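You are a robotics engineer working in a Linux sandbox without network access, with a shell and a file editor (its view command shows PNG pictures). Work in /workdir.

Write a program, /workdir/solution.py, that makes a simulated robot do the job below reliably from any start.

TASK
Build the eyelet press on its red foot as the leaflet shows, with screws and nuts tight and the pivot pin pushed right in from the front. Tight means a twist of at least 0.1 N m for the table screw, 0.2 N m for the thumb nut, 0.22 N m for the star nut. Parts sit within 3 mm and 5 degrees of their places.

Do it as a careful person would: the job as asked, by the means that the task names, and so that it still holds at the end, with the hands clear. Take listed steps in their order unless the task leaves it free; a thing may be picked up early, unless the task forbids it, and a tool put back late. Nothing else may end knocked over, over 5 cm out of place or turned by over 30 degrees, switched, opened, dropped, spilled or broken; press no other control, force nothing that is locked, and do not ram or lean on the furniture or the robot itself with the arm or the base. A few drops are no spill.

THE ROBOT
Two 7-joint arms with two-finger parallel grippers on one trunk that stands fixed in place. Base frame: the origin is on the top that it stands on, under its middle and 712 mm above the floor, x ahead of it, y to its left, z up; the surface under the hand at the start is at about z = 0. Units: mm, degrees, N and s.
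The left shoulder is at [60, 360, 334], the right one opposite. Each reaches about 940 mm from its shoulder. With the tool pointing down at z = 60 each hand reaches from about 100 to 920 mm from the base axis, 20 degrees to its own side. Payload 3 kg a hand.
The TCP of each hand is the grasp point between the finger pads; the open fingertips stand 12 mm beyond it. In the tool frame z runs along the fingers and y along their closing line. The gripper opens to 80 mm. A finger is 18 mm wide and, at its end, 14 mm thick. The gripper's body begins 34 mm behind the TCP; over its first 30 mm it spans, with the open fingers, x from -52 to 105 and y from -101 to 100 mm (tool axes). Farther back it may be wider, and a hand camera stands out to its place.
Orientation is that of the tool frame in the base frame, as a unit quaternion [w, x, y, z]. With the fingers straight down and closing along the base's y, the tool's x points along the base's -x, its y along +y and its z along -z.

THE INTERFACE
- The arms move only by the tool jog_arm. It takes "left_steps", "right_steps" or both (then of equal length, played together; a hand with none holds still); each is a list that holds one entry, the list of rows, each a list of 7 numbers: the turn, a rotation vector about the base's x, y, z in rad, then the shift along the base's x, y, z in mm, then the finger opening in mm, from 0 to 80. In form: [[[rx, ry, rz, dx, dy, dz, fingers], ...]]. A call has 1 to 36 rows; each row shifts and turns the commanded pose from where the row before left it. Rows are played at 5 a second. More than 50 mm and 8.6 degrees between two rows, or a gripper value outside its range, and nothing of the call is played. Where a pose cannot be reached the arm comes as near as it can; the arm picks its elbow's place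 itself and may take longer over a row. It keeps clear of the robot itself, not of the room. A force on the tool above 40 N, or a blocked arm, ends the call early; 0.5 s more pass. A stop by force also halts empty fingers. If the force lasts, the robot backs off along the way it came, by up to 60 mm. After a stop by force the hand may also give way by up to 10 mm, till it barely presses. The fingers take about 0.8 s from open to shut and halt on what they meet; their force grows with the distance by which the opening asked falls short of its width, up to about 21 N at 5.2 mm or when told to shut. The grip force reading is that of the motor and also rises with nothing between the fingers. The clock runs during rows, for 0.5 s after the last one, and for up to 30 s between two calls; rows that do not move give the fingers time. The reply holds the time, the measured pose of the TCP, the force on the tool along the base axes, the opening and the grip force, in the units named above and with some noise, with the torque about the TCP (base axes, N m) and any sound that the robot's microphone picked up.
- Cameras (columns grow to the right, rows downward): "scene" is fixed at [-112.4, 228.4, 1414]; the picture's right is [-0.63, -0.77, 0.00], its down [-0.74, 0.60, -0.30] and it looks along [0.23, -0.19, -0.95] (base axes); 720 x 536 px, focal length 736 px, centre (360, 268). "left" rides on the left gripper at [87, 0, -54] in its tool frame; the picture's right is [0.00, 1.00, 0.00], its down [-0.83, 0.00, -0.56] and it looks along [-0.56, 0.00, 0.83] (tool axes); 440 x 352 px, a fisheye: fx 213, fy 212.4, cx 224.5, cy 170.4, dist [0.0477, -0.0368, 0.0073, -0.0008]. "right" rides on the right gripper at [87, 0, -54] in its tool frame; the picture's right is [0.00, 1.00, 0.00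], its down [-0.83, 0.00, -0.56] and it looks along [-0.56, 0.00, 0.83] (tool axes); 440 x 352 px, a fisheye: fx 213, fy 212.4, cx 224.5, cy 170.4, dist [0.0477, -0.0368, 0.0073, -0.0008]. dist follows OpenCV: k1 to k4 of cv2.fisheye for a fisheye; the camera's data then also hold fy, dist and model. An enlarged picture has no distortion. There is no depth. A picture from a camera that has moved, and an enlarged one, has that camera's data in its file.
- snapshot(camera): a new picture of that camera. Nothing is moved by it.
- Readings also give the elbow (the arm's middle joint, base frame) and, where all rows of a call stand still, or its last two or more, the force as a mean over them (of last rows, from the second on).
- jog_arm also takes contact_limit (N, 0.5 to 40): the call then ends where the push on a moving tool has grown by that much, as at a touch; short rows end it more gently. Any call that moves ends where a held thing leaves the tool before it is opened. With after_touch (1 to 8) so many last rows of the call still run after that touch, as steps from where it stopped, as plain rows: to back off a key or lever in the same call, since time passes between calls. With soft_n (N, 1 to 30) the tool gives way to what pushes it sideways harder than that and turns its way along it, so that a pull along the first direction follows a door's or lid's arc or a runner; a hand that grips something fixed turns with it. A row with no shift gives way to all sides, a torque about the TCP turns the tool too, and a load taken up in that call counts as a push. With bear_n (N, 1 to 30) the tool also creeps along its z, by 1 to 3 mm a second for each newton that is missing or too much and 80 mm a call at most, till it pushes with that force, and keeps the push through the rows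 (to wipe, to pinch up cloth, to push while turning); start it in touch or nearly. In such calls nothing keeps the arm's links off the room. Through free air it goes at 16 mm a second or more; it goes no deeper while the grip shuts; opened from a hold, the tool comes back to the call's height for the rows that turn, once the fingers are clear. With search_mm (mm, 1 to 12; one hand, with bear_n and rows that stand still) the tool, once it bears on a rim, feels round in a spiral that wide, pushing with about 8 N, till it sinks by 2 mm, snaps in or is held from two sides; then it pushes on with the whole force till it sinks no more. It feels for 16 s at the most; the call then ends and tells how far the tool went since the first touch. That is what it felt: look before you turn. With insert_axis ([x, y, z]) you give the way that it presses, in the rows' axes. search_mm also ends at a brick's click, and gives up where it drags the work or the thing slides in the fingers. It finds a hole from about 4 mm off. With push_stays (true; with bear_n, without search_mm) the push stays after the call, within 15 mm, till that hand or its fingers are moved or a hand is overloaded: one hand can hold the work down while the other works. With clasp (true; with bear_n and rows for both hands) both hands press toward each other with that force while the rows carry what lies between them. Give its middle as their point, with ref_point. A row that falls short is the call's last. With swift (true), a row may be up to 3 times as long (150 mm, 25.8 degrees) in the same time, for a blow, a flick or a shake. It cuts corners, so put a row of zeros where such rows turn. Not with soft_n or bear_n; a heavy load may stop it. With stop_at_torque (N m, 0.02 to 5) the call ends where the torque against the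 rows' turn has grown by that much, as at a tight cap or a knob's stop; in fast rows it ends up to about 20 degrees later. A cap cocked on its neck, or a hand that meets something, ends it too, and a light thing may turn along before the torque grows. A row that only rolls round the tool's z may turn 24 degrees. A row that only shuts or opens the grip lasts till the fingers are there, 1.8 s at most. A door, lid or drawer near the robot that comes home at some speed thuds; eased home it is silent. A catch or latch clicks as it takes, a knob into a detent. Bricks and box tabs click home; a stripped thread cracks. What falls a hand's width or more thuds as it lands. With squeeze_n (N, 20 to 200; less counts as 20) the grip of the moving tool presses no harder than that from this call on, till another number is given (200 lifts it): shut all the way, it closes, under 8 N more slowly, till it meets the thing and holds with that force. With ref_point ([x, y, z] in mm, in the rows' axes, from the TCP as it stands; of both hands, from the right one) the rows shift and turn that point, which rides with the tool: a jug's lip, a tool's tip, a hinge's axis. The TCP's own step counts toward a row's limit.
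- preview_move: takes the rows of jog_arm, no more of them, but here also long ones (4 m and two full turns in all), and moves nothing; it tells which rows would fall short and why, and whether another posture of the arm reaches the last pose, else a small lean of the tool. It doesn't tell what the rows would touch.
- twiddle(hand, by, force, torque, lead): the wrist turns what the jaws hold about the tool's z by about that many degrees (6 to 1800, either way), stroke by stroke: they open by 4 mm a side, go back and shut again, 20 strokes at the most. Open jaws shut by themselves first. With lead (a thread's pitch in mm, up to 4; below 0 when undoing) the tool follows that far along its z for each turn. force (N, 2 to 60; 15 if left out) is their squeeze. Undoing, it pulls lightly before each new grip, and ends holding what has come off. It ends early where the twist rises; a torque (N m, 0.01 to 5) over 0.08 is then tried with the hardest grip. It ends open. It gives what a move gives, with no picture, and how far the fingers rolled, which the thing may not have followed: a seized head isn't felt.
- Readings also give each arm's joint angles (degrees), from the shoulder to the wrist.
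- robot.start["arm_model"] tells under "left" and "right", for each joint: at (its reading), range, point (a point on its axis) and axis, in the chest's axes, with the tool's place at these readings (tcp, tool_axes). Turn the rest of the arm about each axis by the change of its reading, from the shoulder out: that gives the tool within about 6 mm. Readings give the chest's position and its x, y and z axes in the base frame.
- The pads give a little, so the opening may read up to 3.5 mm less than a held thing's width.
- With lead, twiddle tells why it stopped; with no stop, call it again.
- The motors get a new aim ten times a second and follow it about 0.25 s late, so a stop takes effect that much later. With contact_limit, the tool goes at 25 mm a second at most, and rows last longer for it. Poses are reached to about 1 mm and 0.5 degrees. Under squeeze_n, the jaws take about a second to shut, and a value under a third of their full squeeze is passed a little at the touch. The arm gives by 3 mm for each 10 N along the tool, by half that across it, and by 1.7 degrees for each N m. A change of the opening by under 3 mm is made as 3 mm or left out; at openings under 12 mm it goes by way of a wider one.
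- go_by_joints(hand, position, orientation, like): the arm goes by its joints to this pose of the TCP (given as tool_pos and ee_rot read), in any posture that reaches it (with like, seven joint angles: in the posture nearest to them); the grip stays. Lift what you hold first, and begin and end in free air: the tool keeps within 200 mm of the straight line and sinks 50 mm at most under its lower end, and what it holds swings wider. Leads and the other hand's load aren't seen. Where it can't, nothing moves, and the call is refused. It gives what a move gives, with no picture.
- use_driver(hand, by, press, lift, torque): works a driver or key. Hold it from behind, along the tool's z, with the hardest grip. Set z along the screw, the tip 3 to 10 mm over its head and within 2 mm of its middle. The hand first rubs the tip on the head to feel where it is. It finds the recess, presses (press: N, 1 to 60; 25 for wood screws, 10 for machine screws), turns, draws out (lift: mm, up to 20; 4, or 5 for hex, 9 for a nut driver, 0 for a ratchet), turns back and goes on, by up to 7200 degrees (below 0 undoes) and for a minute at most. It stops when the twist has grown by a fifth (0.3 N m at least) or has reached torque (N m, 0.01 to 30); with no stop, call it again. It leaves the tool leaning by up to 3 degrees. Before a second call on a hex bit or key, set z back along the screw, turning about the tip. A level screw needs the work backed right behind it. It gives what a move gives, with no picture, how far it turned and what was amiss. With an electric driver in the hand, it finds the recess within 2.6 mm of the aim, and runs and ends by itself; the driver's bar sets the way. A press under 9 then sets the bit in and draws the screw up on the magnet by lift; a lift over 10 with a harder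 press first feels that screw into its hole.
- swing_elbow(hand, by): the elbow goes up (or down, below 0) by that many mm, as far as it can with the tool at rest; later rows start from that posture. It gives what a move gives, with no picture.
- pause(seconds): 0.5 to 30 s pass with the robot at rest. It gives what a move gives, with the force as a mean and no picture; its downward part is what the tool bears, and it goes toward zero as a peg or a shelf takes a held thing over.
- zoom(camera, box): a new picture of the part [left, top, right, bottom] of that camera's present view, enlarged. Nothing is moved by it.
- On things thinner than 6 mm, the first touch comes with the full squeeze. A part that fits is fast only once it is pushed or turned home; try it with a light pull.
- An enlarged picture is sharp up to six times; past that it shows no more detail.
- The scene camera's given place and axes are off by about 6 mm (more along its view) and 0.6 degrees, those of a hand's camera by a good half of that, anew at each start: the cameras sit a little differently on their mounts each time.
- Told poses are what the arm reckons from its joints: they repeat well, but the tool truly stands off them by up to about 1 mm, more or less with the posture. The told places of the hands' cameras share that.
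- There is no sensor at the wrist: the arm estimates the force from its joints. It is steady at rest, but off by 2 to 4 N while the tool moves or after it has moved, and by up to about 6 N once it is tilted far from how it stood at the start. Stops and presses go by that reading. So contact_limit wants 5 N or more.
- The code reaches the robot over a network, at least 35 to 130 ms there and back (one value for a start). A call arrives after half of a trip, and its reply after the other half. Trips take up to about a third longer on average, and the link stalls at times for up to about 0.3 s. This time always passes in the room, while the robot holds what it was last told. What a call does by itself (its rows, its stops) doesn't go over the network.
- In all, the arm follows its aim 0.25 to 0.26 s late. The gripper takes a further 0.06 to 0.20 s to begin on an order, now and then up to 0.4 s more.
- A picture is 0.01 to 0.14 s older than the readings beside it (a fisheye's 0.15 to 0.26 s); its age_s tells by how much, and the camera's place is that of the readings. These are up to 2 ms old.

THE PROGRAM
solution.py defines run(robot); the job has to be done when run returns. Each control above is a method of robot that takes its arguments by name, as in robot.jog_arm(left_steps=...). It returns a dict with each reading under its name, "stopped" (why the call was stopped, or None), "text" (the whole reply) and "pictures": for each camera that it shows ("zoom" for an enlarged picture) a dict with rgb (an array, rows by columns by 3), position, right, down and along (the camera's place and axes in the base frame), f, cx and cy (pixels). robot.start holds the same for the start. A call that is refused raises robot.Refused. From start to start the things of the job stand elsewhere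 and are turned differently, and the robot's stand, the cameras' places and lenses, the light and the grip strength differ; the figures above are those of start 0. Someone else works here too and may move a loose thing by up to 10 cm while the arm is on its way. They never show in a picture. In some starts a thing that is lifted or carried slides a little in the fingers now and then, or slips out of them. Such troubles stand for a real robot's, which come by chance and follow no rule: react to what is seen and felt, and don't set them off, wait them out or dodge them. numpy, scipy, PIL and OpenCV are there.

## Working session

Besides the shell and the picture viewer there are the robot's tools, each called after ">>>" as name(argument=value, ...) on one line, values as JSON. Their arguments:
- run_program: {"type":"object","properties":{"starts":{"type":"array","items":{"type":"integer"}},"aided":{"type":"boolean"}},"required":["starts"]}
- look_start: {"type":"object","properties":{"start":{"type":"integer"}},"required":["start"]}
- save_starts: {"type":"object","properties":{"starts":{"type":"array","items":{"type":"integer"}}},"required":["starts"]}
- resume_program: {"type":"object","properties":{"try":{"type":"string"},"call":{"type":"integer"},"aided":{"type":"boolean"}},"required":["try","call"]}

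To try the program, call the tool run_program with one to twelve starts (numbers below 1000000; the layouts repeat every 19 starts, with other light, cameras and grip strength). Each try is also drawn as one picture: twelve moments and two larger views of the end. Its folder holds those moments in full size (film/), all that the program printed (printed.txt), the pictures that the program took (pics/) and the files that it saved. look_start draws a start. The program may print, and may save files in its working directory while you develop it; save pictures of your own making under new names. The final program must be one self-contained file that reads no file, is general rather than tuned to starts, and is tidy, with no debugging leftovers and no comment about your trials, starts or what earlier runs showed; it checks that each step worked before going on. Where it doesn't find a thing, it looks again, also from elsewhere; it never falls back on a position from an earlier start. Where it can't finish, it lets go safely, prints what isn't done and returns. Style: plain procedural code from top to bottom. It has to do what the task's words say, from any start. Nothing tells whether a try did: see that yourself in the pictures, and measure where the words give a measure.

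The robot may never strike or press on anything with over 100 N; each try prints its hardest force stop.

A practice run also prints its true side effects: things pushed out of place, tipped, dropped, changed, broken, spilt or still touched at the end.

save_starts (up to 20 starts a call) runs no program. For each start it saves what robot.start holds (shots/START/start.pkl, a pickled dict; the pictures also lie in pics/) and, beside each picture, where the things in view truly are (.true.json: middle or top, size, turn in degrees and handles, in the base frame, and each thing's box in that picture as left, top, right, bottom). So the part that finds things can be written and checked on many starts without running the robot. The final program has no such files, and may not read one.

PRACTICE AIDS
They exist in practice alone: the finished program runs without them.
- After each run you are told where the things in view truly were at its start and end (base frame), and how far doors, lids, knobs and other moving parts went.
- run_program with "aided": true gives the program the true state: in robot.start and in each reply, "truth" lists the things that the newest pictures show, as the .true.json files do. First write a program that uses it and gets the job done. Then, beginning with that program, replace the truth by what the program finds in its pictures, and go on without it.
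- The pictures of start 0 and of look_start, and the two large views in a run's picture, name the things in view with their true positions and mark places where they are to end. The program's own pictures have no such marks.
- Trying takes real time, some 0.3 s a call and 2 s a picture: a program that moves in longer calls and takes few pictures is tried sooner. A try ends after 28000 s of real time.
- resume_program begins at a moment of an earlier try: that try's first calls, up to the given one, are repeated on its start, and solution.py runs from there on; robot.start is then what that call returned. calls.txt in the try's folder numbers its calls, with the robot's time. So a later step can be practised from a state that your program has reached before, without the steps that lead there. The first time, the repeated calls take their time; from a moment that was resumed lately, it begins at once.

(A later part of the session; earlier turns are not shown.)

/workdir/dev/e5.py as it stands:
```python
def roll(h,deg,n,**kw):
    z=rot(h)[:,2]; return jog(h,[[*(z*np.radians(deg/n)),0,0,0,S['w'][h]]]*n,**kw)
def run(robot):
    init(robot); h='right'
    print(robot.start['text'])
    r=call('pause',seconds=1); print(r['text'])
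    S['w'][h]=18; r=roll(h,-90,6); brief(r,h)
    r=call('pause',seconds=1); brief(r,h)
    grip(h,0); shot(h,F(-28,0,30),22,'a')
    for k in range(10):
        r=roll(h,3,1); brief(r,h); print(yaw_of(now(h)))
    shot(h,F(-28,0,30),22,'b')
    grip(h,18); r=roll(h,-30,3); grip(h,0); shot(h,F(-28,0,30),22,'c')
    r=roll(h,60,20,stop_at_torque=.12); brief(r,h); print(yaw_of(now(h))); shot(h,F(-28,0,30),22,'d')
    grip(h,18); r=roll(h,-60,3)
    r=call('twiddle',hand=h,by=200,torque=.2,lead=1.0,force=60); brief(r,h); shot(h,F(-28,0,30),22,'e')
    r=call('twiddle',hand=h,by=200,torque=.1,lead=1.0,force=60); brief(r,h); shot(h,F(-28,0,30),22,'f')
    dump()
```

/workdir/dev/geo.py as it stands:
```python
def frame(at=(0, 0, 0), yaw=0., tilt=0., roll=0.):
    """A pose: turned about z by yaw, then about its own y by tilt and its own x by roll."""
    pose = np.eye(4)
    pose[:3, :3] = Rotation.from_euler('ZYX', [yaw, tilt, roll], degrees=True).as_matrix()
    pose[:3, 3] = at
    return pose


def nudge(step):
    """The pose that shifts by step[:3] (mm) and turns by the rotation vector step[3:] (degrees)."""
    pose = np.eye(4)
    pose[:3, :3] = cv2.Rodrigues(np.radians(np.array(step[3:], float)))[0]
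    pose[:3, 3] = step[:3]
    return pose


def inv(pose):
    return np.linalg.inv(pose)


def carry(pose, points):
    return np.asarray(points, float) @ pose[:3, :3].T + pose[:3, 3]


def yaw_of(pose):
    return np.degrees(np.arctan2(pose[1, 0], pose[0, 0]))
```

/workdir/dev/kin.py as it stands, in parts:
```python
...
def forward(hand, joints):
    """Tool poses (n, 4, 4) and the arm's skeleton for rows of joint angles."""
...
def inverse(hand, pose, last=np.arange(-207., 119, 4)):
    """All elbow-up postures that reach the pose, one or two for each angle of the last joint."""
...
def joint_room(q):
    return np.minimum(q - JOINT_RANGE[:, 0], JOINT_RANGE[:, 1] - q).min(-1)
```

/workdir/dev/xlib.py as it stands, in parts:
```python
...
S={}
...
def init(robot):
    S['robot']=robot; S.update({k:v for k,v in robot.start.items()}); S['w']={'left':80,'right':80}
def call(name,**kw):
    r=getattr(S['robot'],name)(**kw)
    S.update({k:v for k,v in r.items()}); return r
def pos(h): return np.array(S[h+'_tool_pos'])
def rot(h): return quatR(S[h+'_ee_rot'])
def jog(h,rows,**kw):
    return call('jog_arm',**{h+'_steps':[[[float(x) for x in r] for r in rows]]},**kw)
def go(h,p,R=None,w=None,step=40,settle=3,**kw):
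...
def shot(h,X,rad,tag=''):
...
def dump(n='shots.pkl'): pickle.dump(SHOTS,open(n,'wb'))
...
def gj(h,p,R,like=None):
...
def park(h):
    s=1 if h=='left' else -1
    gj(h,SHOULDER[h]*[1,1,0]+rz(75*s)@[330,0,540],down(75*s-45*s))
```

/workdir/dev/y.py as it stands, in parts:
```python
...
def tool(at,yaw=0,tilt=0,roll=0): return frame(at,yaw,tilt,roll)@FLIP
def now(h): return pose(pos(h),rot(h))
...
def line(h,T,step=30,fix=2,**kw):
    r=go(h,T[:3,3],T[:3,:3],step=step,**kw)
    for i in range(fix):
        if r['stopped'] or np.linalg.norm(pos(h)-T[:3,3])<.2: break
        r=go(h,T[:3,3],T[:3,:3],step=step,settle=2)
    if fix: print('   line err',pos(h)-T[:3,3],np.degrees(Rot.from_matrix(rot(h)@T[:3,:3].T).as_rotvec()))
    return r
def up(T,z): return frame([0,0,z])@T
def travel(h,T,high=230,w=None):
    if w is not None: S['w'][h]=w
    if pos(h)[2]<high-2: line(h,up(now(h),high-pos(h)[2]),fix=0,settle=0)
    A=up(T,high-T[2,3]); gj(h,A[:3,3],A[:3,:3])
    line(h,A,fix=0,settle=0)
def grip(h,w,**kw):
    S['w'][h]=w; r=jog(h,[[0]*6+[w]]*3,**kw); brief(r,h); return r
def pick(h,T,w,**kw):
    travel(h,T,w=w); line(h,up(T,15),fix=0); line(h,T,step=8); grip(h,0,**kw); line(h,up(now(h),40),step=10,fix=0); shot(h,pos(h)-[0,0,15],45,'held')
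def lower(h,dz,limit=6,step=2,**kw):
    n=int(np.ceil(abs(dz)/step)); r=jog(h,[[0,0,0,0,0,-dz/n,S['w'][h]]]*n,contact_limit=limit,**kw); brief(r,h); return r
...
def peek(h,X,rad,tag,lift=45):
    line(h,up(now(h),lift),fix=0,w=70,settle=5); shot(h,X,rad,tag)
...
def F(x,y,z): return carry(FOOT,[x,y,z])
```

>>> resume_program(try="007_start0", call=48)

```text
start 0: the program crashed; ended at 202 s after 4 calls; force stops 0; side effects: ep screw0 is still touched; picture: runs/008_start0/film.png
truly, at the start (base frame, mm): press table middle [210.0, 265.0, 4.0], turned 10.0 degrees; eyelet anvil middle [362.0, -200.0, 17.0], turned 131.0 degrees; edge guide middle [218.0, 109.0, 9.0], turned 87.0 degrees; spacer tube middle [340.0, 147.0, 30.0], turned 178.0 degrees; press arm middle [91.0, 177.0, 39.0], turned 126.0 degrees; clamp collar middle [397.0, 121.0, 4.0], turned -113.0 degrees; return spring middle [450.0, 143.0, 13.0], turned 111.0 degrees; press ram middle [413.0, -403.0, 52.0], turned -84.0 degrees; press lever middle [306.0, -518.0, 11.0], turned 23.0 degrees; pivot pin middle [317.0, -410.0, 20.0], turned -84.0 degrees; table screw middle [399.0, -258.0, 19.0], turned -84.0 degrees; table screw middle [403.0, -301.0, 19.0], turned -84.0 degrees; thumb nut middle [187.0, -267.0, 8.0], turned -87.0 degrees; star nut middle [186.0, -352.0, 8.0], turned -65.0 degrees; desk fan plug middle [685.0, 130.0, 160.0], turned -90.0 degrees; desk fan vanes middle [414.0, 344.0, 265.0], turned to 0.0 degrees (shut 0.0, open 180.0)
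truly, at the end (base frame, mm): eyelet anvil middle [362.0, -200.0, 17.0], turned 131.0 degrees; edge guide middle [218.0, 109.0, 9.0], turned 87.0 degrees; spacer tube middle [340.0, 147.0, 30.0], turned 178.0 degrees; press arm middle [91.0, 177.0, 39.0], turned 126.0 degrees; clamp collar middle [397.0, 121.0, 4.0], turned -113.0 degrees; return spring middle [450.0, 143.0, 13.0], turned 111.0 degrees; table screw middle [334.0, -7.0, 21.0], turned -66.0 degrees; thumb nut middle [187.0, -267.0, 8.0], turned -87.0 degrees; star nut middle [186.0, -352.0, 8.0], turned -65.0 degrees; cross screwdriver middle [202.0, -129.0, 15.0], turned -94.0 degrees; leaflet middle [571.0, -147.0, 133.0], turned -94.0 degrees; parts holder middle [354.0, -336.0, 18.0], turned -84.0 degrees; desk fan speed dial middle [386.0, 339.0, 47.0], turned to 0.0 degrees (shut 0.0, open 120.0); desk fan cord middle [637.0, 215.0, 25.0]; desk fan middle [455.0, 351.0, 200.0], turned -80.0 degrees; desk fan plug middle [685.0, 130.0, 160.0], turned -90.0 degrees
truly, parts that move: desk fan vanes turns from 0 (shut) to 180 (open) degrees: 0 at the start, 0 to 0 on the way, 0 at the end; desk fan speed dial turns from 0 (shut) to 120 (open) degrees: 0 at the start, 0 to 0 on the way, 0 at the end
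, 539.8]
left_ee_rot: [0.002, -0.257, 0.966, 0.001]
left_ft_force: [-1.1, -0.7, 0.6]
left_mean force: [-1.11, -0.68, 0.52]
left_ft_torque: [0.2, 0.22, 0.14]
left_width: 79.9
left_grip_force: 0.2
left_joint angles: [-67.6, -39.1, -4.7, 124.0, -2.9, 94.9, -41.7]
left_elbow: [1.9, 237.1, 631.1]
right_tool_pos: [332.7, -6.3, 39.8]
right_ee_rot: [-0.001, 0.713, 0.701, 0.004]
right_ft_force: [0.3, 1.9, 0.2]
right_mean force: [0.22, 1.7, 0.26]
right_ft_torque: [-0.2, -0.01, 0.12]
right_width: 17.8
right_grip_force: 0.0
right_joint angles: [80.5, 23.1, -22.1, 144.4, 32.4, 16.1, 119.7]
right_elbow: [122.9, -174.1, 594.9]
chest position: [-0.1, -0.1, 333.9]
chest axes: [[1.0, 0.0, 0.0], [0.0, 1.0, 0.0], [0.0, 0.0, 1.0]]
fingers rolled: 1080.0
strokes: 7
clock: 197.0
left_tool_pos: [145.4, 678.6, 539.8]
left_ee_rot: [0.002, -0.257, 0.966, 0.001]
left_ft_force: [-1.2, -0.8, 0.5]
left_mean force: [-1.12, -0.7, 0.52]
left_ft_torque: [0.21, 0.21, 0.14]
left_width: 79.9
left_grip_force: 0.0
left_joint angles: [-67.6, -39.1, -4.7, 124.0, -2.9, 94.9, -41.7]
left_elbow: [1.9, 237.1, 631.1]
right_tool_pos: [332.6, -6.3, 39.9]
right_ee_rot: [-0.001, 0.713, 0.701, 0.004]
right_ft_force: [0.1, 1.8, 0.1]
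right_mean force: [0.22, 1.82, 0.18]
right_ft_torque: [-0.18, -0.02, 0.16]
right_width: 17.8
right_grip_force: 0.1
right_joint angles: [80.5, 23.1, -22.1, 144.4, 32.4, 16.1, 119.7]
right_elbow: [122.9, -174.1, 594.9]
chest position: [-0.1, -0.1, 333.9]
chest axes: [[1.0, 0.0, 0.0], [0.0, 1.0, 0.0], [0.0, 0.0, 1.0]]
   clock 198.8 pos [333.1  -6.4  40.1] F [0.0, 0.7, -0.5] Tq [-0.12, -0.14, 0.18] w 17.8 0.0 | right joints allow a turn about the tool's z of: [110.0, -310.0]
   clock 200.4 pos [333.1  -6.4  40. ] F [-0.1, 1.1, -0.2] Tq [-0.13, -0.13, 0.19] w 17.8 0.1 | 
   clock 201.9 pos [333.   -6.8  39.9] F [0.0, -1.6, 0.0] Tq [-0.15, -0.04, 0.22] w 9.6 21.0 | right joints allow a turn about the tool's z of: [110.0, -310.0]
Traceback (most recent call last):
  File "solution.py", line 223, in run
    grip(h,0); shot(h,F(-28,0,30),22,'a')
               ~~~~^^^^^^^^^^^^^^^^^^^^^^
  File "solution.py", line 40, in shot
    cam=dict(S['robot'].start['pictures'][h]) if 'cam0' not in S else dict(S['cam0'][h])
             ~~~~~~~~~~~~~~~~~~~~~~~~~~~~^^^
KeyError: 'right'
```

```bash
cd /workdir && python - <<'E'
s=open('dev/xlib.py').read()
import pickle
st=pickle.load(open('shots/0/start.pkl','rb'))
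c={h:{k:(list(map(float,v)) if hasattr(v,'__len__') and not isinstance(v,str) else v) for k,v in st['pictures'][h].items() if k!='rgb'} for h in ('left','right','scene')}
s=s.replace("S={}\n","S={'cam0':%r}\n"%c)
open('dev/xlib.py','w').write(s)
print(c)
E
sed -i "/print(robot.start\['text'\])/d; s/r=call('pause',seconds=1); print(r\['text'\])//" dev/e5.py
cat dev/xlib.py dev/kin.py dev/geo.py dev/y.py dev/e5.py > solution.py
```

```text
{'left': {'position': [519.8, 185.2, 362.9], 'right': [0.001, 1.0, -0.0002], 'down': [0.8271, -0.0007, 0.5621], 'along': [0.5621, -0.0007, -0.8271], 'f': 213.0, 'cx': 224.5, 'cy': 170.4, 'fy': 212.4, 'dist': [0.0477, -0.0368, 0.0073, -0.0008], 'model': 'fisheye', 'age_s': 0.23}, 'right': {'position': [483.3, -372.5, 394.6], 'right': [-0.001, 1.0, -0.0006], 'down': [0.8272, 0.0012, 0.5619], 'along': [0.5619, 0.0001, -0.8272], 'f': 213.0, 'cx': 224.5, 'cy': 170.4, 'fy': 212.4, 'dist': [0.0477, -0.0368, 0.0073, -0.0008], 'model': 'fisheye', 'age_s': 0.221}, 'scene': {'position': [-112.4, 228.4, 1414.0], 'right': [-0.633, -0.7741, 0.0], 'down': [-0.7391, 0.6043, -0.2976], 'along': [0.2303, -0.1884, -0.9547], 'f': 736.3, 'cx': 360.0, 'cy': 268.0, 'age_s': 0.031}}
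```

>>> resume_program(try="007_start0", call=48)

```text
start 0: the program ran to its end; ended at 267 s after 27 calls; force stops 0; side effects: none; picture: runs/009_start0/film.png
truly, at the start (base frame, mm): press table middle [210.0, 265.0, 4.0], turned 10.0 degrees; eyelet anvil middle [362.0, -200.0, 17.0], turned 131.0 degrees; edge guide middle [218.0, 109.0, 9.0], turned 87.0 degrees; spacer tube middle [340.0, 147.0, 30.0], turned 178.0 degrees; press arm middle [91.0, 177.0, 39.0], turned 126.0 degrees; clamp collar middle [397.0, 121.0, 4.0], turned -113.0 degrees; return spring middle [450.0, 143.0, 13.0], turned 111.0 degrees; press ram middle [413.0, -403.0, 52.0], turned -84.0 degrees; press lever middle [306.0, -518.0, 11.0], turned 23.0 degrees; pivot pin middle [317.0, -410.0, 20.0], turned -84.0 degrees; table screw middle [399.0, -258.0, 19.0], turned -84.0 degrees; table screw middle [403.0, -301.0, 19.0], turned -84.0 degrees; thumb nut middle [187.0, -267.0, 8.0], turned -87.0 degrees; star nut middle [186.0, -352.0, 8.0], turned -65.0 degrees; desk fan plug middle [685.0, 130.0, 160.0], turned -90.0 degrees; desk fan vanes middle [414.0, 344.0, 265.0], turned to 0.0 degrees (shut 0.0, open 180.0)
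truly, at the end (base frame, mm): press table middle [210.0, 265.0, 4.0], turned 10.0 degrees; edge guide middle [218.0, 109.0, 9.0], turned 87.0 degrees; spacer tube middle [340.0, 147.0, 30.0], turned 178.0 degrees; press arm middle [91.0, 177.0, 39.0], turned 126.0 degrees; clamp collar middle [397.0, 121.0, 4.0], turned -113.0 degrees; return spring middle [450.0, 143.0, 13.0], turned 111.0 degrees; table screw middle [334.0, -7.0, 21.0], turned -66.0 degrees; thumb nut middle [187.0, -267.0, 8.0], turned -87.0 degrees; star nut middle [186.0, -352.0, 8.0], turned -65.0 degrees; cross screwdriver middle [202.0, -129.0, 15.0], turned -94.0 degrees; leaflet middle [571.0, -147.0, 133.0], turned -94.0 degrees; parts holder middle [354.0, -336.0, 18.0], turned -84.0 degrees; desk fan speed dial middle [386.0, 339.0, 47.0], turned to 0.0 degrees (shut 0.0, open 120.0); desk fan cord middle [637.0, 215.0, 25.0]; desk fan middle [455.0, 351.0, 200.0], turned -80.0 degrees; desk fan plug middle [685.0, 130.0, 160.0], turned -90.0 degrees
truly, parts that move: desk fan vanes turns from 0 (shut) to 180 (open) degrees: 0 at the start, 0 to 0 on the way, 0 at the end; desk fan speed dial turns from 0 (shut) to 120 (open) degrees: 0 at the start, 0 to 0 on the way, 0 at the end
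tool's z of: [110.0, -310.0]
173.23286803465305
   clock 202.6 pos [333.1  -6.8  39.5] F [1.8, -0.3, 1.2] Tq [-0.21, 0.03, 0.3] w 9.8 21.1 | right joints allow a turn about the tool's z of: [100.0, -320.0]
170.01511055853652
   clock 203.4 pos [333.3  -6.8  39.5] F [-1.2, -0.9, 1.1] Tq [-0.31, -0.02, 0.32] w 9.8 21.1 | right joints allow a turn about the tool's z of: [100.0, -320.0]
167.1422429672311
   clock 204.1 pos [333.   -6.8  39.5] F [1.2, -0.3, 1.6] Tq [-0.22, -0.06, 0.21] w 9.8 20.6 | right joints allow a turn about the tool's z of: [100.0, -320.0]
164.2567308213862
   clock 204.9 pos [333.2  -6.8  39.5] F [-1.1, -2.6, 3.1] Tq [-0.22, -0.1, 0.26] w 9.8 21.0 | right joints allow a turn about the tool's z of: [90.0, -330.0]
160.9996801720999
   clock 205.7 pos [333.1  -6.8  39.5] F [-0.8, -3.5, 2.9] Tq [-0.46, -0.22, 0.19] w 9.8 20.8 | right joints allow a turn about the tool's z of: [90.0, -330.0]
157.85198040839234
   clock 206.5 pos [333.2  -6.8  39.5] F [-2.6, -1.7, 2.7] Tq [-0.42, -0.24, 0.17] w 9.8 21.5 | right joints allow a turn about the tool's z of: [90.0, -330.0]
155.2896020608608
   clock 207.2 pos [333.1  -6.7  39.5] F [-1.3, -1.8, 2.4] Tq [-0.38, -0.05, 0.08] w 9.8 20.8 | right joints allow a turn about the tool's z of: [80.0, -340.0]
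151.87111711712262
   clock 208.0 pos [333.1  -6.8  39.5] F [-0.5, 0.2, 1.4] Tq [-0.29, -0.06, 0.01] w 9.8 20.8 | right joints allow a turn about the tool's z of: [80.0, -340.0]
149.14667314342756
   clock 209.5 pos [333.3  -6.4  39.6] F [-0.9, 1.0, 0.7] Tq [-0.25, -0.1, -0.03] w 17.8 0.1 | right joints allow a turn about the tool's z of: [80.0, -340.0]
   clock 212.1 pos [333.4  -6.9  39.4] F [0.5, -0.4, 0.1] Tq [-0.35, 0.07, -0.08] w 9.6 21.1 | right joints allow a turn about the tool's z of: [110.0, -310.0]
   clock 213.1 pos [333.   -6.8  39.4] F [0.8, 1.6, -0.2] Tq [-0.26, -0.16, 0.08] w 9.8 20.6 | right joints allow a turn about the tool's z of: [110.0, -310.0] / stopped in row 2 (right hand): the torque grew by the amount asked; the commanded pose is now the measured one
177.36365932822883
   clock 214.6 pos [333.   -6.8  39.3] F [0.8, 2.2, -0.4] Tq [-0.26, -0.15, 0.05] w 17.8 0.0 | right joints allow a turn about the tool's z of: [110.0, -310.0]
   clock 234.8 pos [332.8  -7.   39.7] F [-0.8, 0.8, 0.8] Tq [-0.1, -0.18, 0.22] w 17.8 0.1 | fingers rolled: 200.0 / strokes: 3
   clock 267.2 pos [333.1  -6.8  39.7] F [0.1, 1.7, 0.8] Tq [-0.4, 0.02, 0.18] w 16.8 0.2 | fingers rolled: 200.0 / strokes: 5
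```

```bash
cd /workdir && cat > dev/e5.py <<'E'
def roll(h,deg,n,**kw):
    z=rot(h)[:,2]; return jog(h,[[*(z*np.radians(deg/n)),0,0,0,S['w'][h]]]*n,**kw)
def run(robot):
    init(robot); h='right'
    S['w'][h]=18; r=roll(h,-180,12)
    T=now(h); gj(h,T[:3,3]+[0,0,30],T[:3,:3]); line(h,T)
    tq=[]
    for k in range(30): call('pause',seconds=.5); tq.append(S[h+'_ft_torque'][2])
    print(tq)
    res={}
    for rep in range(6):
      for th in (.1,.15,.2,.26,.34):
        for w in (0,18) if th<.21 else (0,):
            S['w'][h]=w; jog(h,[[0]*6+[w]]*2); t0=S[h+'_ft_torque'][2]
            y0=yaw_of(now(h)); r=roll(h,20,5,stop_at_torque=th); a=y0-yaw_of(now(h))
            res.setdefault((th,w),[]).append((bool(r['stopped']),round(float(a%360),1),round(S[h+'_ft_torque'][2]-t0,2)))
            S['w'][h]=18; jog(h,[[0]*6+[18]]); go(h,T[:3,3],T[:3,:3],settle=0)
    for k in sorted(res): print(k,res[k])
E
cat dev/xlib.py dev/kin.py dev/geo.py dev/y.py dev/e5.py > solution.py
```

```text
(no output)
```

>>> resume_program(try="007_start0", call=48)

```text
start 0: the program ran to its end; ended at 476 s after 227 calls; force stops 0; side effects: none; picture: runs/010_start0/film.png
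truly, at the start (base frame, mm): press table middle [210.0, 265.0, 4.0], turned 10.0 degrees; eyelet anvil middle [362.0, -200.0, 17.0], turned 131.0 degrees; edge guide middle [218.0, 109.0, 9.0], turned 87.0 degrees; spacer tube middle [340.0, 147.0, 30.0], turned 178.0 degrees; press arm middle [91.0, 177.0, 39.0], turned 126.0 degrees; clamp collar middle [397.0, 121.0, 4.0], turned -113.0 degrees; return spring middle [450.0, 143.0, 13.0], turned 111.0 degrees; press ram middle [413.0, -403.0, 52.0], turned -84.0 degrees; press lever middle [306.0, -518.0, 11.0], turned 23.0 degrees; pivot pin middle [317.0, -410.0, 20.0], turned -84.0 degrees; table screw middle [399.0, -258.0, 19.0], turned -84.0 degrees; table screw middle [403.0, -301.0, 19.0], turned -84.0 degrees; thumb nut middle [187.0, -267.0, 8.0], turned -87.0 degrees; star nut middle [186.0, -352.0, 8.0], turned -65.0 degrees; desk fan plug middle [685.0, 130.0, 160.0], turned -90.0 degrees; desk fan vanes middle [414.0, 344.0, 265.0], turned to 0.0 degrees (shut 0.0, open 180.0)
truly, at the end (base frame, mm): press table middle [210.0, 265.0, 4.0], turned 10.0 degrees; edge guide middle [218.0, 109.0, 9.0], turned 87.0 degrees; spacer tube middle [340.0, 147.0, 30.0], turned 178.0 degrees; press arm middle [91.0, 177.0, 39.0], turned 126.0 degrees; clamp collar middle [397.0, 121.0, 4.0], turned -113.0 degrees; return spring middle [450.0, 143.0, 13.0], turned 111.0 degrees; table screw middle [334.0, -7.0, 21.0], turned -66.0 degrees; thumb nut middle [187.0, -267.0, 8.0], turned -87.0 degrees; star nut middle [186.0, -352.0, 8.0], turned -65.0 degrees; cross screwdriver middle [202.0, -129.0, 15.0], turned -94.0 degrees; leaflet middle [571.0, -147.0, 133.0], turned -94.0 degrees; parts holder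 middle [354.0, -336.0, 18.0], turned -84.0 degrees; desk fan speed dial middle [386.0, 339.0, 47.0], turned to 0.0 degrees (shut 0.0, open 120.0); desk fan cord middle [637.0, 215.0, 25.0]; desk fan middle [455.0, 351.0, 200.0], turned -80.0 degrees; desk fan plug middle [685.0, 130.0, 160.0], turned -90.0 degrees
truly, parts that move: desk fan vanes turns from 0 (shut) to 180 (open) degrees: 0 at the start, 0 to 0 on the way, 0 at the end; desk fan speed dial turns from 0 (shut) to 120 (open) degrees: 0 at the start, 0 to 0 on the way, 0 at the end
gj right [333.3  -5.8  69.8] [333.3  -6.   69.9] like [ 48.65  15.29   3.16 147.24  -2.78  16.82 -35.  ] got [47.2, 15.3, 4.5, 147.3, -3.4, 16.7, -34.8] sim 0.9 real 0.5 None []
   line err [0.8 0.7 0.7] [0.16 0.16 0.24]
[0.1, 0.12, 0.09, 0.12, 0.11, 0.12, 0.1, 0.1, 0.1, 0.11, 0.11, 0.1, 0.12, 0.1, 0.1, 0.11, 0.11, 0.11, 0.1, 0.11, 0.12, 0.12, 0.13, 0.12, 0.11, 0.11, 0.09, 0.1, 0.09, 0.11]
(0.1, 0) [(True, 8.5, 0.0), (True, 4.0, 0.21), (True, 3.0, 0.26), (False, 19.9, -0.28), (False, 19.7, -0.03), (True, 3.0, 0.02)]
(0.1, 18) [(False, 20.0, -0.03), (False, 19.8, -0.08), (False, 19.8, -0.1), (True, 12.3, 0.02), (True, 15.4, 0.05), (True, 11.1, 0.05)]
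(0.15, 0) [(False, 20.3, -0.18), (False, 19.8, -0.04), (False, 19.7, -0.12), (True, 16.6, 0.17), (True, 3.8, 0.19), (False, 20.0, -0.28)]
(0.15, 18) [(False, 20.0, 0.12), (False, 19.7, -0.12), (False, 20.1, -0.04), (False, 19.8, -0.19), (False, 19.9, -0.03), (False, 20.1, -0.05)]
(0.2, 0) [(True, 5.8, -0.08), (True, 13.9, 0.21), (False, 19.6, -0.14), (False, 20.2, 0.17), (True, 6.9, 0.0), (False, 19.9, 0.12)]
(0.2, 18) [(True, 20.0, 0.22), (False, 20.0, -0.25), (False, 20.1, -0.01), (False, 20.0, -0.16), (False, 19.7, -0.05), (False, 19.9, -0.13)]
(0.26, 0) [(False, 19.6, -0.07), (False, 20.1, -0.1), (False, 20.1, 0.06), (False, 20.0, -0.29), (False, 19.9, 0.01), (False, 20.0, -0.08)]
(0.34, 0) [(False, 20.0, 0.29), (False, 19.9, 0.19), (False, 19.9, 0.03), (False, 19.9, -0.06), (False, 20.1, -0.03), (True, 7.4, 0.29)]
```

```bash
cd /workdir && cat > dev/e5.py <<'E'
def roll(h,deg,n,**kw):
    z=rot(h)[:,2]; return jog(h,[[*(z*np.radians(deg/n)),0,0,0,S['w'][h]]]*n,**kw)
def run(robot):
    init(robot); h='right'
    S['w'][h]=18; r=roll(h,-180,12)
    T=now(h); T[:3,3]=[333.1,-6.8,40.3]; gj(h,T[:3,3]+[0,0,30],T[:3,:3]); line(h,T)
    res=[]
    for rep in range(14):
        S['w'][h]=0; jog(h,[[0]*6+[0]]*2); tq=[S[h+'_ft_torque'][2]]
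        r=roll(h,30,2 if rep%2 else 6); tq.append(S[h+'_ft_torque'][2])
        for s in (.5,.5,2): call('pause',seconds=s); tq.append(S[h+'_ft_torque'][2])
        y=yaw_of(now(h)); g=S[h+'_grip_force']
        S['w'][h]=18; jog(h,[[0]*6+[18]]); tq.append(S[h+'_ft_torque'][2]); call('pause',seconds=.5); tq.append(S[h+'_ft_torque'][2])
        print(tq,g,round(yaw_of(now(h))-y,2),pos(h)); res.append(tq)
        r=roll(h,-30,2)
    res=np.array(res); print((res-res[:,-2:].mean(1)[:,None]).mean(0))
E
cat dev/xlib.py dev/kin.py dev/geo.py dev/y.py dev/e5.py > solution.py
```

```text
(no output)
```

>>> resume_program(try="007_start0", call=48)

```text
start 0: the program ran to its end; ended at 353 s after 117 calls; force stops 0; side effects: none; picture: runs/011_start0/film.png
truly, at the start (base frame, mm): press table middle [210.0, 265.0, 4.0], turned 10.0 degrees; eyelet anvil middle [362.0, -200.0, 17.0], turned 131.0 degrees; edge guide middle [218.0, 109.0, 9.0], turned 87.0 degrees; spacer tube middle [340.0, 147.0, 30.0], turned 178.0 degrees; press arm middle [91.0, 177.0, 39.0], turned 126.0 degrees; clamp collar middle [397.0, 121.0, 4.0], turned -113.0 degrees; return spring middle [450.0, 143.0, 13.0], turned 111.0 degrees; press ram middle [413.0, -403.0, 52.0], turned -84.0 degrees; press lever middle [306.0, -518.0, 11.0], turned 23.0 degrees; pivot pin middle [317.0, -410.0, 20.0], turned -84.0 degrees; table screw middle [399.0, -258.0, 19.0], turned -84.0 degrees; table screw middle [403.0, -301.0, 19.0], turned -84.0 degrees; thumb nut middle [187.0, -267.0, 8.0], turned -87.0 degrees; star nut middle [186.0, -352.0, 8.0], turned -65.0 degrees; desk fan plug middle [685.0, 130.0, 160.0], turned -90.0 degrees; desk fan vanes middle [414.0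, 344.0, 265.0], turned to 0.0 degrees (shut 0.0, open 180.0)
truly, at the end (base frame, mm): press table middle [210.0, 265.0, 4.0], turned 10.0 degrees; edge guide middle [218.0, 109.0, 9.0], turned 87.0 degrees; spacer tube middle [340.0, 147.0, 30.0], turned 178.0 degrees; press arm middle [91.0, 177.0, 39.0], turned 126.0 degrees; clamp collar middle [397.0, 121.0, 4.0], turned -113.0 degrees; return spring middle [450.0, 143.0, 13.0], turned 111.0 degrees; table screw middle [334.0, -7.0, 21.0], turned -68.0 degrees; thumb nut middle [187.0, -267.0, 8.0], turned -87.0 degrees; star nut middle [186.0, -352.0, 8.0], turned -65.0 degrees; cross screwdriver middle [202.0, -129.0, 15.0], turned -94.0 degrees; leaflet middle [571.0, -147.0, 133.0], turned -94.0 degrees; parts holder middle [354.0, -336.0, 18.0], turned -84.0 degrees; desk fan speed dial middle [386.0, 339.0, 47.0], turned to 0.0 degrees (shut 0.0, open 120.0); desk fan cord middle [637.0, 215.0, 25.0]; desk fan middle [455.0, 351.0, 200.0], turned -80.0 degrees; desk fan plug middle [685.0, 130.0, 160.0], turned -90.0 degrees
truly, parts that move: desk fan vanes turns from 0 (shut) to 180 (open) degrees: 0 at the start, 0 to 0 on the way, 0 at the end; desk fan speed dial turns from 0 (shut) to 120 (open) degrees: 0 at the start, 0 to 0 on the way, 0 at the end
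gj right [333.1  -6.8  70.3] [333.4  -6.9  70.3] like [ 48.45  15.11   3.29 147.42  -2.86  16.82 -35.  ] got [46.4, 15.2, 5.0, 147.4, -3.9, 16.7, -34.6] sim 0.9 real 0.5 None []
   line err [0.2 0.3 0.8] [-0.16  0.16 -0.16]
[0.07, 0.21, 0.19, 0.18, 0.17, 0.2, 0.19] 20.7 0.0 [333.5  -6.6  41.4]
[0.2, 0.15, 0.17, 0.16, 0.15, 0.19, 0.19] 20.9 0.0 [333.5  -6.5  41.4]
[0.09, 0.22, 0.21, 0.19, 0.2, 0.23, 0.22] 21.4 0.0 [333.4  -6.8  41.4]
[0.11, 0.2, 0.15, 0.13, 0.17, 0.18, 0.18] 20.9 0.0 [333.6  -6.5  41.4]
[0.28, 0.11, 0.06, 0.08, 0.09, 0.11, 0.1] 21.0 0.0 [333.4  -6.7  41.4]
[0.07, 0.12, 0.13, 0.13, 0.12, 0.16, 0.15] 20.5 0.0 [333.4  -6.8  41.4]
[0.08, -0.09, -0.12, -0.11, -0.11, -0.07, -0.06] 20.9 0.0 [333.5  -6.6  41.4]
[0.21, 0.08, 0.05, 0.05, 0.09, 0.12, 0.12] 21.2 0.0 [333.4  -6.8  41.4]
[0.42, 0.22, 0.18, 0.18, 0.18, 0.21, 0.21] 21.0 0.0 [333.4  -6.7  41.4]
[0.19, 0.13, 0.12, 0.13, 0.17, 0.2, 0.19] 21.2 0.0 [333.3  -6.9  41.4]
[0.1, 0.08, 0.05, 0.08, 0.07, 0.1, 0.1] 21.5 0.0 [333.3  -6.8  41.4]
[0.22, 0.04, -0.05, -0.02, -0.01, 0.05, 0.04] 21.0 0.0 [333.6  -6.5  41.4]
[0.09, 0.13, 0.11, 0.12, 0.12, 0.17, 0.19] 20.9 -0.51 [333.5  -6.7  41.4]
[0.26, 0.06, 0.05, 0.04, 0.04, 0.08, 0.09] 21.4 0.0 [333.4  -6.8  41.4]
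[ 0.03 -0.02 -0.04 -0.04 -0.03  0.   -0.  ]
```

```bash
cd /workdir && cat > dev/e5.py <<'E'
def roll(h,deg,n,**kw):
    z=rot(h)[:,2]; return jog(h,[[*(z*np.radians(deg/n)),0,0,0,S['w'][h]]]*n,**kw)
def run(robot):
    init(robot); h='right'
    S['w'][h]=18; r=roll(h,-180,12)
    T=now(h); T[:3,3]=[333.1,-6.8,39]; gj(h,T[:3,3]+[0,0,30],T[:3,:3])
    for step in (1,2.5):
        S['w'][h]=18; line(h,T)
        S['w'][h]=0; jog(h,[[0]*6+[0]]*2); print(S[h+'_ft_force'],pos(h),S[h+'_width']); shot(h,F(-28,0,30),22,'a')
        for k in range(int(14/step)):
            r=jog(h,[[0,0,0,0,0,step,0]]); print(S[h+'_ft_force'],pos(h),S[h+'_width'],r['stopped'])
            if r['stopped'] or S[h+'_width']<5: break
    S['w'][h]=18; line(h,T)
    for k in range(6):
        S['w'][h]=0; jog(h,[[0]*6+[0]]*2); roll(h,96,4); S['w'][h]=18; jog(h,[[0]*6+[18]]); roll(h,-96,4); jog(h,[[0]*6+[18]]*2);shot(h,F(-28,0,30),15,'b')
    dump()
E
cat dev/xlib.py dev/kin.py dev/geo.py dev/y.py dev/e5.py > solution.py
```

```text
(no output)
```

>>> resume_program(try="007_start0", call=48)

```text
start 0: the program ran to its end; ended at 259 s after 60 calls; force stops 1, the hardest at 49 N; side effects: none; picture: runs/012_start0/film.png
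truly, at the start (base frame, mm): press table middle [210.0, 265.0, 4.0], turned 10.0 degrees; eyelet anvil middle [362.0, -200.0, 17.0], turned 131.0 degrees; edge guide middle [218.0, 109.0, 9.0], turned 87.0 degrees; spacer tube middle [340.0, 147.0, 30.0], turned 178.0 degrees; press arm middle [91.0, 177.0, 39.0], turned 126.0 degrees; clamp collar middle [397.0, 121.0, 4.0], turned -113.0 degrees; return spring middle [450.0, 143.0, 13.0], turned 111.0 degrees; press ram middle [413.0, -403.0, 52.0], turned -84.0 degrees; press lever middle [306.0, -518.0, 11.0], turned 23.0 degrees; pivot pin middle [317.0, -410.0, 20.0], turned -84.0 degrees; table screw middle [399.0, -258.0, 19.0], turned -84.0 degrees; table screw middle [403.0, -301.0, 19.0], turned -84.0 degrees; thumb nut middle [187.0, -267.0, 8.0], turned -87.0 degrees; star nut middle [186.0, -352.0, 8.0], turned -65.0 degrees; desk fan plug middle [685.0, 130.0, 160.0], turned -90.0 degrees; desk fan vanes middle [414.0, 344.0, 265.0], turned to 0.0 degrees (shut 0.0, open 180.0)
truly, at the end (base frame, mm): press table middle [210.0, 265.0, 4.0], turned 10.0 degrees; edge guide middle [218.0, 109.0, 9.0], turned 87.0 degrees; spacer tube middle [340.0, 147.0, 30.0], turned 178.0 degrees; press arm middle [91.0, 177.0, 39.0], turned 126.0 degrees; clamp collar middle [397.0, 121.0, 4.0], turned -113.0 degrees; return spring middle [450.0, 143.0, 13.0], turned 111.0 degrees; table screw middle [334.0, -7.0, 21.0], turned -63.0 degrees; thumb nut middle [187.0, -267.0, 8.0], turned -87.0 degrees; star nut middle [186.0, -352.0, 8.0], turned -65.0 degrees; cross screwdriver middle [202.0, -129.0, 15.0], turned -94.0 degrees; leaflet middle [571.0, -147.0, 133.0], turned -94.0 degrees; parts holder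 middle [354.0, -336.0, 18.0], turned -84.0 degrees; desk fan speed dial middle [386.0, 339.0, 47.0], turned to 0.0 degrees (shut 0.0, open 120.0); desk fan cord middle [637.0, 215.0, 25.0]; desk fan middle [455.0, 351.0, 200.0], turned -80.0 degrees; desk fan plug middle [685.0, 130.0, 160.0], turned -90.0 degrees
truly, parts that move: desk fan vanes turns from 0 (shut) to 180 (open) degrees: 0 at the start, 0 to 0 on the way, 0 at the end; desk fan speed dial turns from 0 (shut) to 120 (open) degrees: 0 at the start, 0 to 0 on the way, 0 at the end
gj right [333.1  -6.8  69. ] [333.4  -6.9  69.3] like [ 48.53  15.34   3.21 147.38  -2.86  16.63 -35.  ] got [47.1, 15.3, 4.4, 147.4, -3.4, 16.6, -34.9] sim 0.9 real 0.6 None []
   line err [0.  0.1 0.8] [0.16 0.16 0.24]
[0.4, -0.5, 1.0] [333.2  -6.7  39.8] 9.6
[0.3, 0.5, -2.0] [333.2  -6.6  39.8] 9.6 None
[0.6, 0.7, -4.8] [333.2  -6.7  39.8] 9.6 None
[1.0, 0.8, -7.9] [333.2  -6.7  39.8] 9.6 None
[0.8, 0.5, -10.3] [333.3  -6.6  40.5] 9.8 None
[0.3, 0.2, -9.8] [333.2  -6.8  41.2] 9.1 None
[0.3, 0.5, -13.6] [333.3  -6.7  42.3] 9.4 None
[0.3, 0.6, -0.2] [333.4  -6.6  48. ] 0.0 stopped in row 1 (right hand): the held thing left the tool; the commanded pose is now the measured one
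   line err [0.1 0.3 0.3] [-0.08 -0.24 -0.24]
[-1.0, 0.9, 0.3] [333.2  -6.5  39.3] 9.6
[0.2, 1.8, -4.9] [333.2  -6.5  39.3] 9.6 None
[1.4, 3.5, -11.4] [333.2  -6.5  39.4] 9.6 None
[2.0, 3.6, -13.3] [333.4  -7.1  41.4] 9.4 None
[-1.0, 1.3, -0.7] [332.3  -6.6  49. ] 0.0 stopped in row 1 (right hand): the held thing left the tool; the commanded pose is now the measured one
go right [333.1  -6.8  39. ] -> [332.2  -6.9  43.9] stopped in row 2 (right hand): the force on the tool passed its limit at 49 N (the readings are from after the stop); the commanded pose is now the measured one []
   line err [-0.9 -0.1  4.9] [-0.16 -0.16  0.24]
```

```bash
cd /workdir
python - <<'E'
s=open('dev/y.py').read()
s=s.replace('''    A=up(T,high-T[2,3]); gj(h,A[:3,3],A[:3,:3])
''','''    A=up(T,high-T[2,3]); hops(h,A)
''')
s+='''
def best(h,A):
    Q=inverse(h,A); cur=np.array(S[h+'_joint angles']); sk=forward(h,Q)[1]
    return Q[np.argmin(np.abs(sk['axis4'][:,2])*60+0.05*np.abs(Q-cur).max(1)+np.abs(Q[:,2])*.2+np.maximum(0,15-joint_room(Q))*4)]
def hops(h,A,like=None):
    like=best(h,A) if like is None else like; cur=np.array(S[h+'_joint angles'])
    n=int(np.ceil((np.abs(like-cur)/[50,50,60,60,90,90,200]).max()))
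    for k in range(1,n+1):
        q=cur+(like-cur)*k/n; T=forward(h,q)[0][0]; gj(h,T[:3,3],T[:3,:3],q)
def roll(h,deg,n,**kw):
    z=rot(h)[:,2]; return jog(h,[[*(z*np.radians(deg/n)),0,0,0,S['w'][h]]]*n,**kw)
'''
open('dev/y.py','w').write(s)
E
cat > dev/e4.py <<'E'
def settle(h,T,gain,n):
    for i in range(n):
        e=T[:3,3]-pos(h); a=Rot.from_matrix(T[:3,:3]@rot(h).T).as_rotvec(); print('     e',-e,-np.degrees(a))
        jog(h,[[*(a*gain),*(e*gain),S['w'][h]],[0]*6+[S['w'][h]]])
    print('     e',pos(h)-T[:3,3])
def run(robot):
    init(robot); h='right'
    for a in ('left','right'): line(a,up(now(a),500-pos(a)[2]),fix=0,settle=0)
    park('left')
    print('POST')
    T=tool(F(117,0,85),0.1); travel(h,T,w=40); line(h,up(T,15),fix=0); settle(h,up(T,15),1,6);line(h,T,fix=0); settle(h,T,.5,6)
    for k in range(6): jog(h,[[0,0,0,.25,0,0,40]]); print('x+',pos(h))
    for k in range(8): jog(h,[[0,0,0,-.25,0,0,40]]); print('x-',pos(h))
    line(h,up(T,8)); grip(h,0)
    for k in range(12):
        r=jog(h,[[0,0,0,0,0,1.2,0]]); print(S[h+'_ft_force'],pos(h),S[h+'_width'],r['stopped'])
        if r['stopped']: break
    grip(h,40)
    print('TABLE')
    pick(h,tool([209.76,265.81,13.5],190.12),76)
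    T=tool(F(0,0,33.5),90.1)
    travel(h,T); line(h,up(T,25),fix=0,settle=5); shot(h,F(0,0,30),60,'above'); line(h,up(T,3),fix=0); settle(h,up(T,3),.7,4); lower(h,6,step=1); grip(h,70); peek(h,F(0,0,28),55,'table')
    for sx,fx,y0,y1 in ((-73.2,-28,95.67,90.1),(-30,28,5.67,0.1)):
        print('SCREW')
        pick(h,tool(carry(TRAY,[sx,52,8+15+12]),y0),26)
        T=tool(F(fx,0,28+15+12),y1)
        travel(h,T); line(h,up(T,15),fix=0,settle=5); shot(h,F(fx,0,35),30,'above');line(h,up(T,3),fix=0); settle(h,up(T,3),.7,3); lower(h,17,step=1); shot(h,F(fx,0,35),30,'in')
        grip(h,24);peek(h,F(fx,0,28),30,'screw')
    dump()
E
cat dev/xlib.py dev/kin.py dev/geo.py dev/y.py dev/e4.py > solution.py
```

```text
(no output)
```

>>> run_program(starts=[0])

```text
start 0: the program ran to its end; ended at 147 s after 122 calls; force stops 9, the hardest at 221 N; side effects: none; picture: runs/013_start0/film.png
truly, at the start (base frame, mm): press table middle [210.0, 265.0, 4.0], turned 10.0 degrees; eyelet anvil middle [362.0, -200.0, 17.0], turned 131.0 degrees; edge guide middle [218.0, 109.0, 9.0], turned 87.0 degrees; spacer tube middle [340.0, 147.0, 30.0], turned 178.0 degrees; press arm middle [91.0, 177.0, 39.0], turned 126.0 degrees; clamp collar middle [397.0, 121.0, 4.0], turned -113.0 degrees; return spring middle [450.0, 143.0, 13.0], turned 111.0 degrees; press ram middle [413.0, -403.0, 52.0], turned -84.0 degrees; press lever middle [306.0, -518.0, 11.0], turned 23.0 degrees; pivot pin middle [317.0, -410.0, 20.0], turned -84.0 degrees; table screw middle [399.0, -258.0, 19.0], turned -84.0 degrees; table screw middle [403.0, -301.0, 19.0], turned -84.0 degrees; thumb nut middle [187.0, -267.0, 8.0], turned -87.0 degrees; star nut middle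 [186.0, -352.0, 8.0], turned -65.0 degrees; desk fan plug middle [685.0, 130.0, 160.0], turned -90.0 degrees; desk fan vanes middle [414.0, 344.0, 265.0], turned to 0.0 degrees (shut 0.0, open 180.0)
truly, at the end (base frame, mm): eyelet anvil middle [362.0, -200.0, 17.0], turned 131.0 degrees; edge guide middle [218.0, 109.0, 9.0], turned 87.0 degrees; spacer tube middle [340.0, 147.0, 30.0], turned 178.0 degrees; press arm middle [91.0, 177.0, 39.0], turned 126.0 degrees; clamp collar middle [397.0, 121.0, 4.0], turned -113.0 degrees; return spring middle [450.0, 143.0, 13.0], turned 111.0 degrees; press ram middle [413.0, -403.0, 52.0], turned -83.0 degrees; press lever middle [306.0, -518.0, 11.0], turned 23.0 degrees; pivot pin middle [317.0, -410.0, 20.0], turned -84.0 degrees; table screw middle [334.0, -7.0, 27.0], turned -90.0 degrees; table screw middle [403.0, -301.0, 19.0], turned -84.0 degrees; thumb nut middle [187.0, -267.0, 8.0], turned -87.0 degrees; star nut middle [186.0, -352.0, 8.0], turned -65.0 degrees; cross screwdriver middle [202.0, -129.0, 15.0], turned -94.0 degrees; leaflet middle [571.0, -147.0, 133.0], turned -94.0 degrees; parts holder middle [354.0, -336.0, 18.0], turned -84.0 degrees
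truly, parts that move: desk fan vanes turns from 0 (shut) to 180 (open) degrees: 0 at the start, 0 to 0 on the way, 0 at the end
43.3] F [0.6, 0.9, 2.2] Tq [-0.24, 0.12, 0.26] w 24.0 0.0 | right joints allow a turn about the tool's z of: [200.0, -220.0] / stops so far: 2, the hardest at 118 N
SCREW
gj right [ 402.62 -301.41  230.  ] [ 402.6 -301.5  229.8] like [ 11.56 -26.7   -2.03 162.24  -1.3   44.45   5.  ] got [11.6, -26.6, -2.1, 162.2, -1.2, 44.4, 5.1] sim 1.9 real 1.0 None [('stops so far', '2, the hardest at 118 N')]
go right [ 402.62 -301.41   50.  ] -> [ 404.7 -300.9   61.3] stopped in row 8 (right hand): the force on the tool passed its limit at 60 N (the readings are from after the stop); the commanded pose is now the measured one []
go right [ 402.62 -301.41   35.  ] -> [ 405.9 -297.9   56. ] stopped in row 4 (right hand): the force on the tool passed its limit at 54 N (the readings are from after the stop); the commanded pose is now the measured one []
   line err [ 3.28  3.51 21.  ] [-3.29 -0.85  0.07]
   clock 129.7 pos [ 405.5 -297.    56.3] F [-1.5, 1.0, -1.3] Tq [-0.11, -0.16, 0.08] w 0.0 16.4 | right joints allow a turn about the tool's z of: [160.0, -260.0] / stops so far: 4, the hardest at 118 N
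gj right [333.51 -63.27 230.  ] [333.3 -62.8 229.7] like [ 53.05 -16.01  -5.9  152.73  -2.37  43.22  49.  ] got [50.9, -15.8, -3.6, 152.6, -1.9, 43.4, 48.5] sim 1.8 real 1.0 None [('stops so far', '4, the hardest at 118 N')]
go right [333.51 -63.27  70.  ] -> [334.7 -64.   87.4] stopped in row 7 (right hand): the force on the tool passed its limit at 221 N (the readings are from after the stop); the commanded pose is now the measured one []
go right [333.51 -63.27  58.  ] -> [334.7 -65.1  85. ] stopped in row 2 (right hand): the force on the tool passed its limit at 65 N (the readings are from after the stop); the commanded pose is now the measured one []
     e [ 1.19 -1.83 27.  ] [-2.18  0.23 -0.33]
     e [ 1.79 -2.83 24.1 ] [-3.9  -0.46 -0.9 ]
     e [ 2.29 -1.63 25.1 ] [-3.9  -0.46 -1.25]
     e [ 2.19 -2.33 24.8 ]
   clock 143.1 pos [335.3 -66.6  81.8] F [-1.3, 1.2, 0.4] Tq [-0.09, -0.21, 0.17] w 0.0 0.0 | right joints allow a turn about the tool's z of: [70.0, -300.0] / stops so far: 9, the hardest at 221 N / stopped in row 4 (right hand): the force on the tool changed by as much as was asked; the commanded pose now lies on the row's line, as far along as the tool got
   clock 144.7 pos [335.4 -66.6  82.3] F [-1.6, 2.0, 1.6] Tq [-0.16, -0.21, 0.18] w 24.0 0.0 | right joints allow a turn about the tool's z of: [70.0, -300.0] / stops so far: 9, the hardest at 221 N
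```

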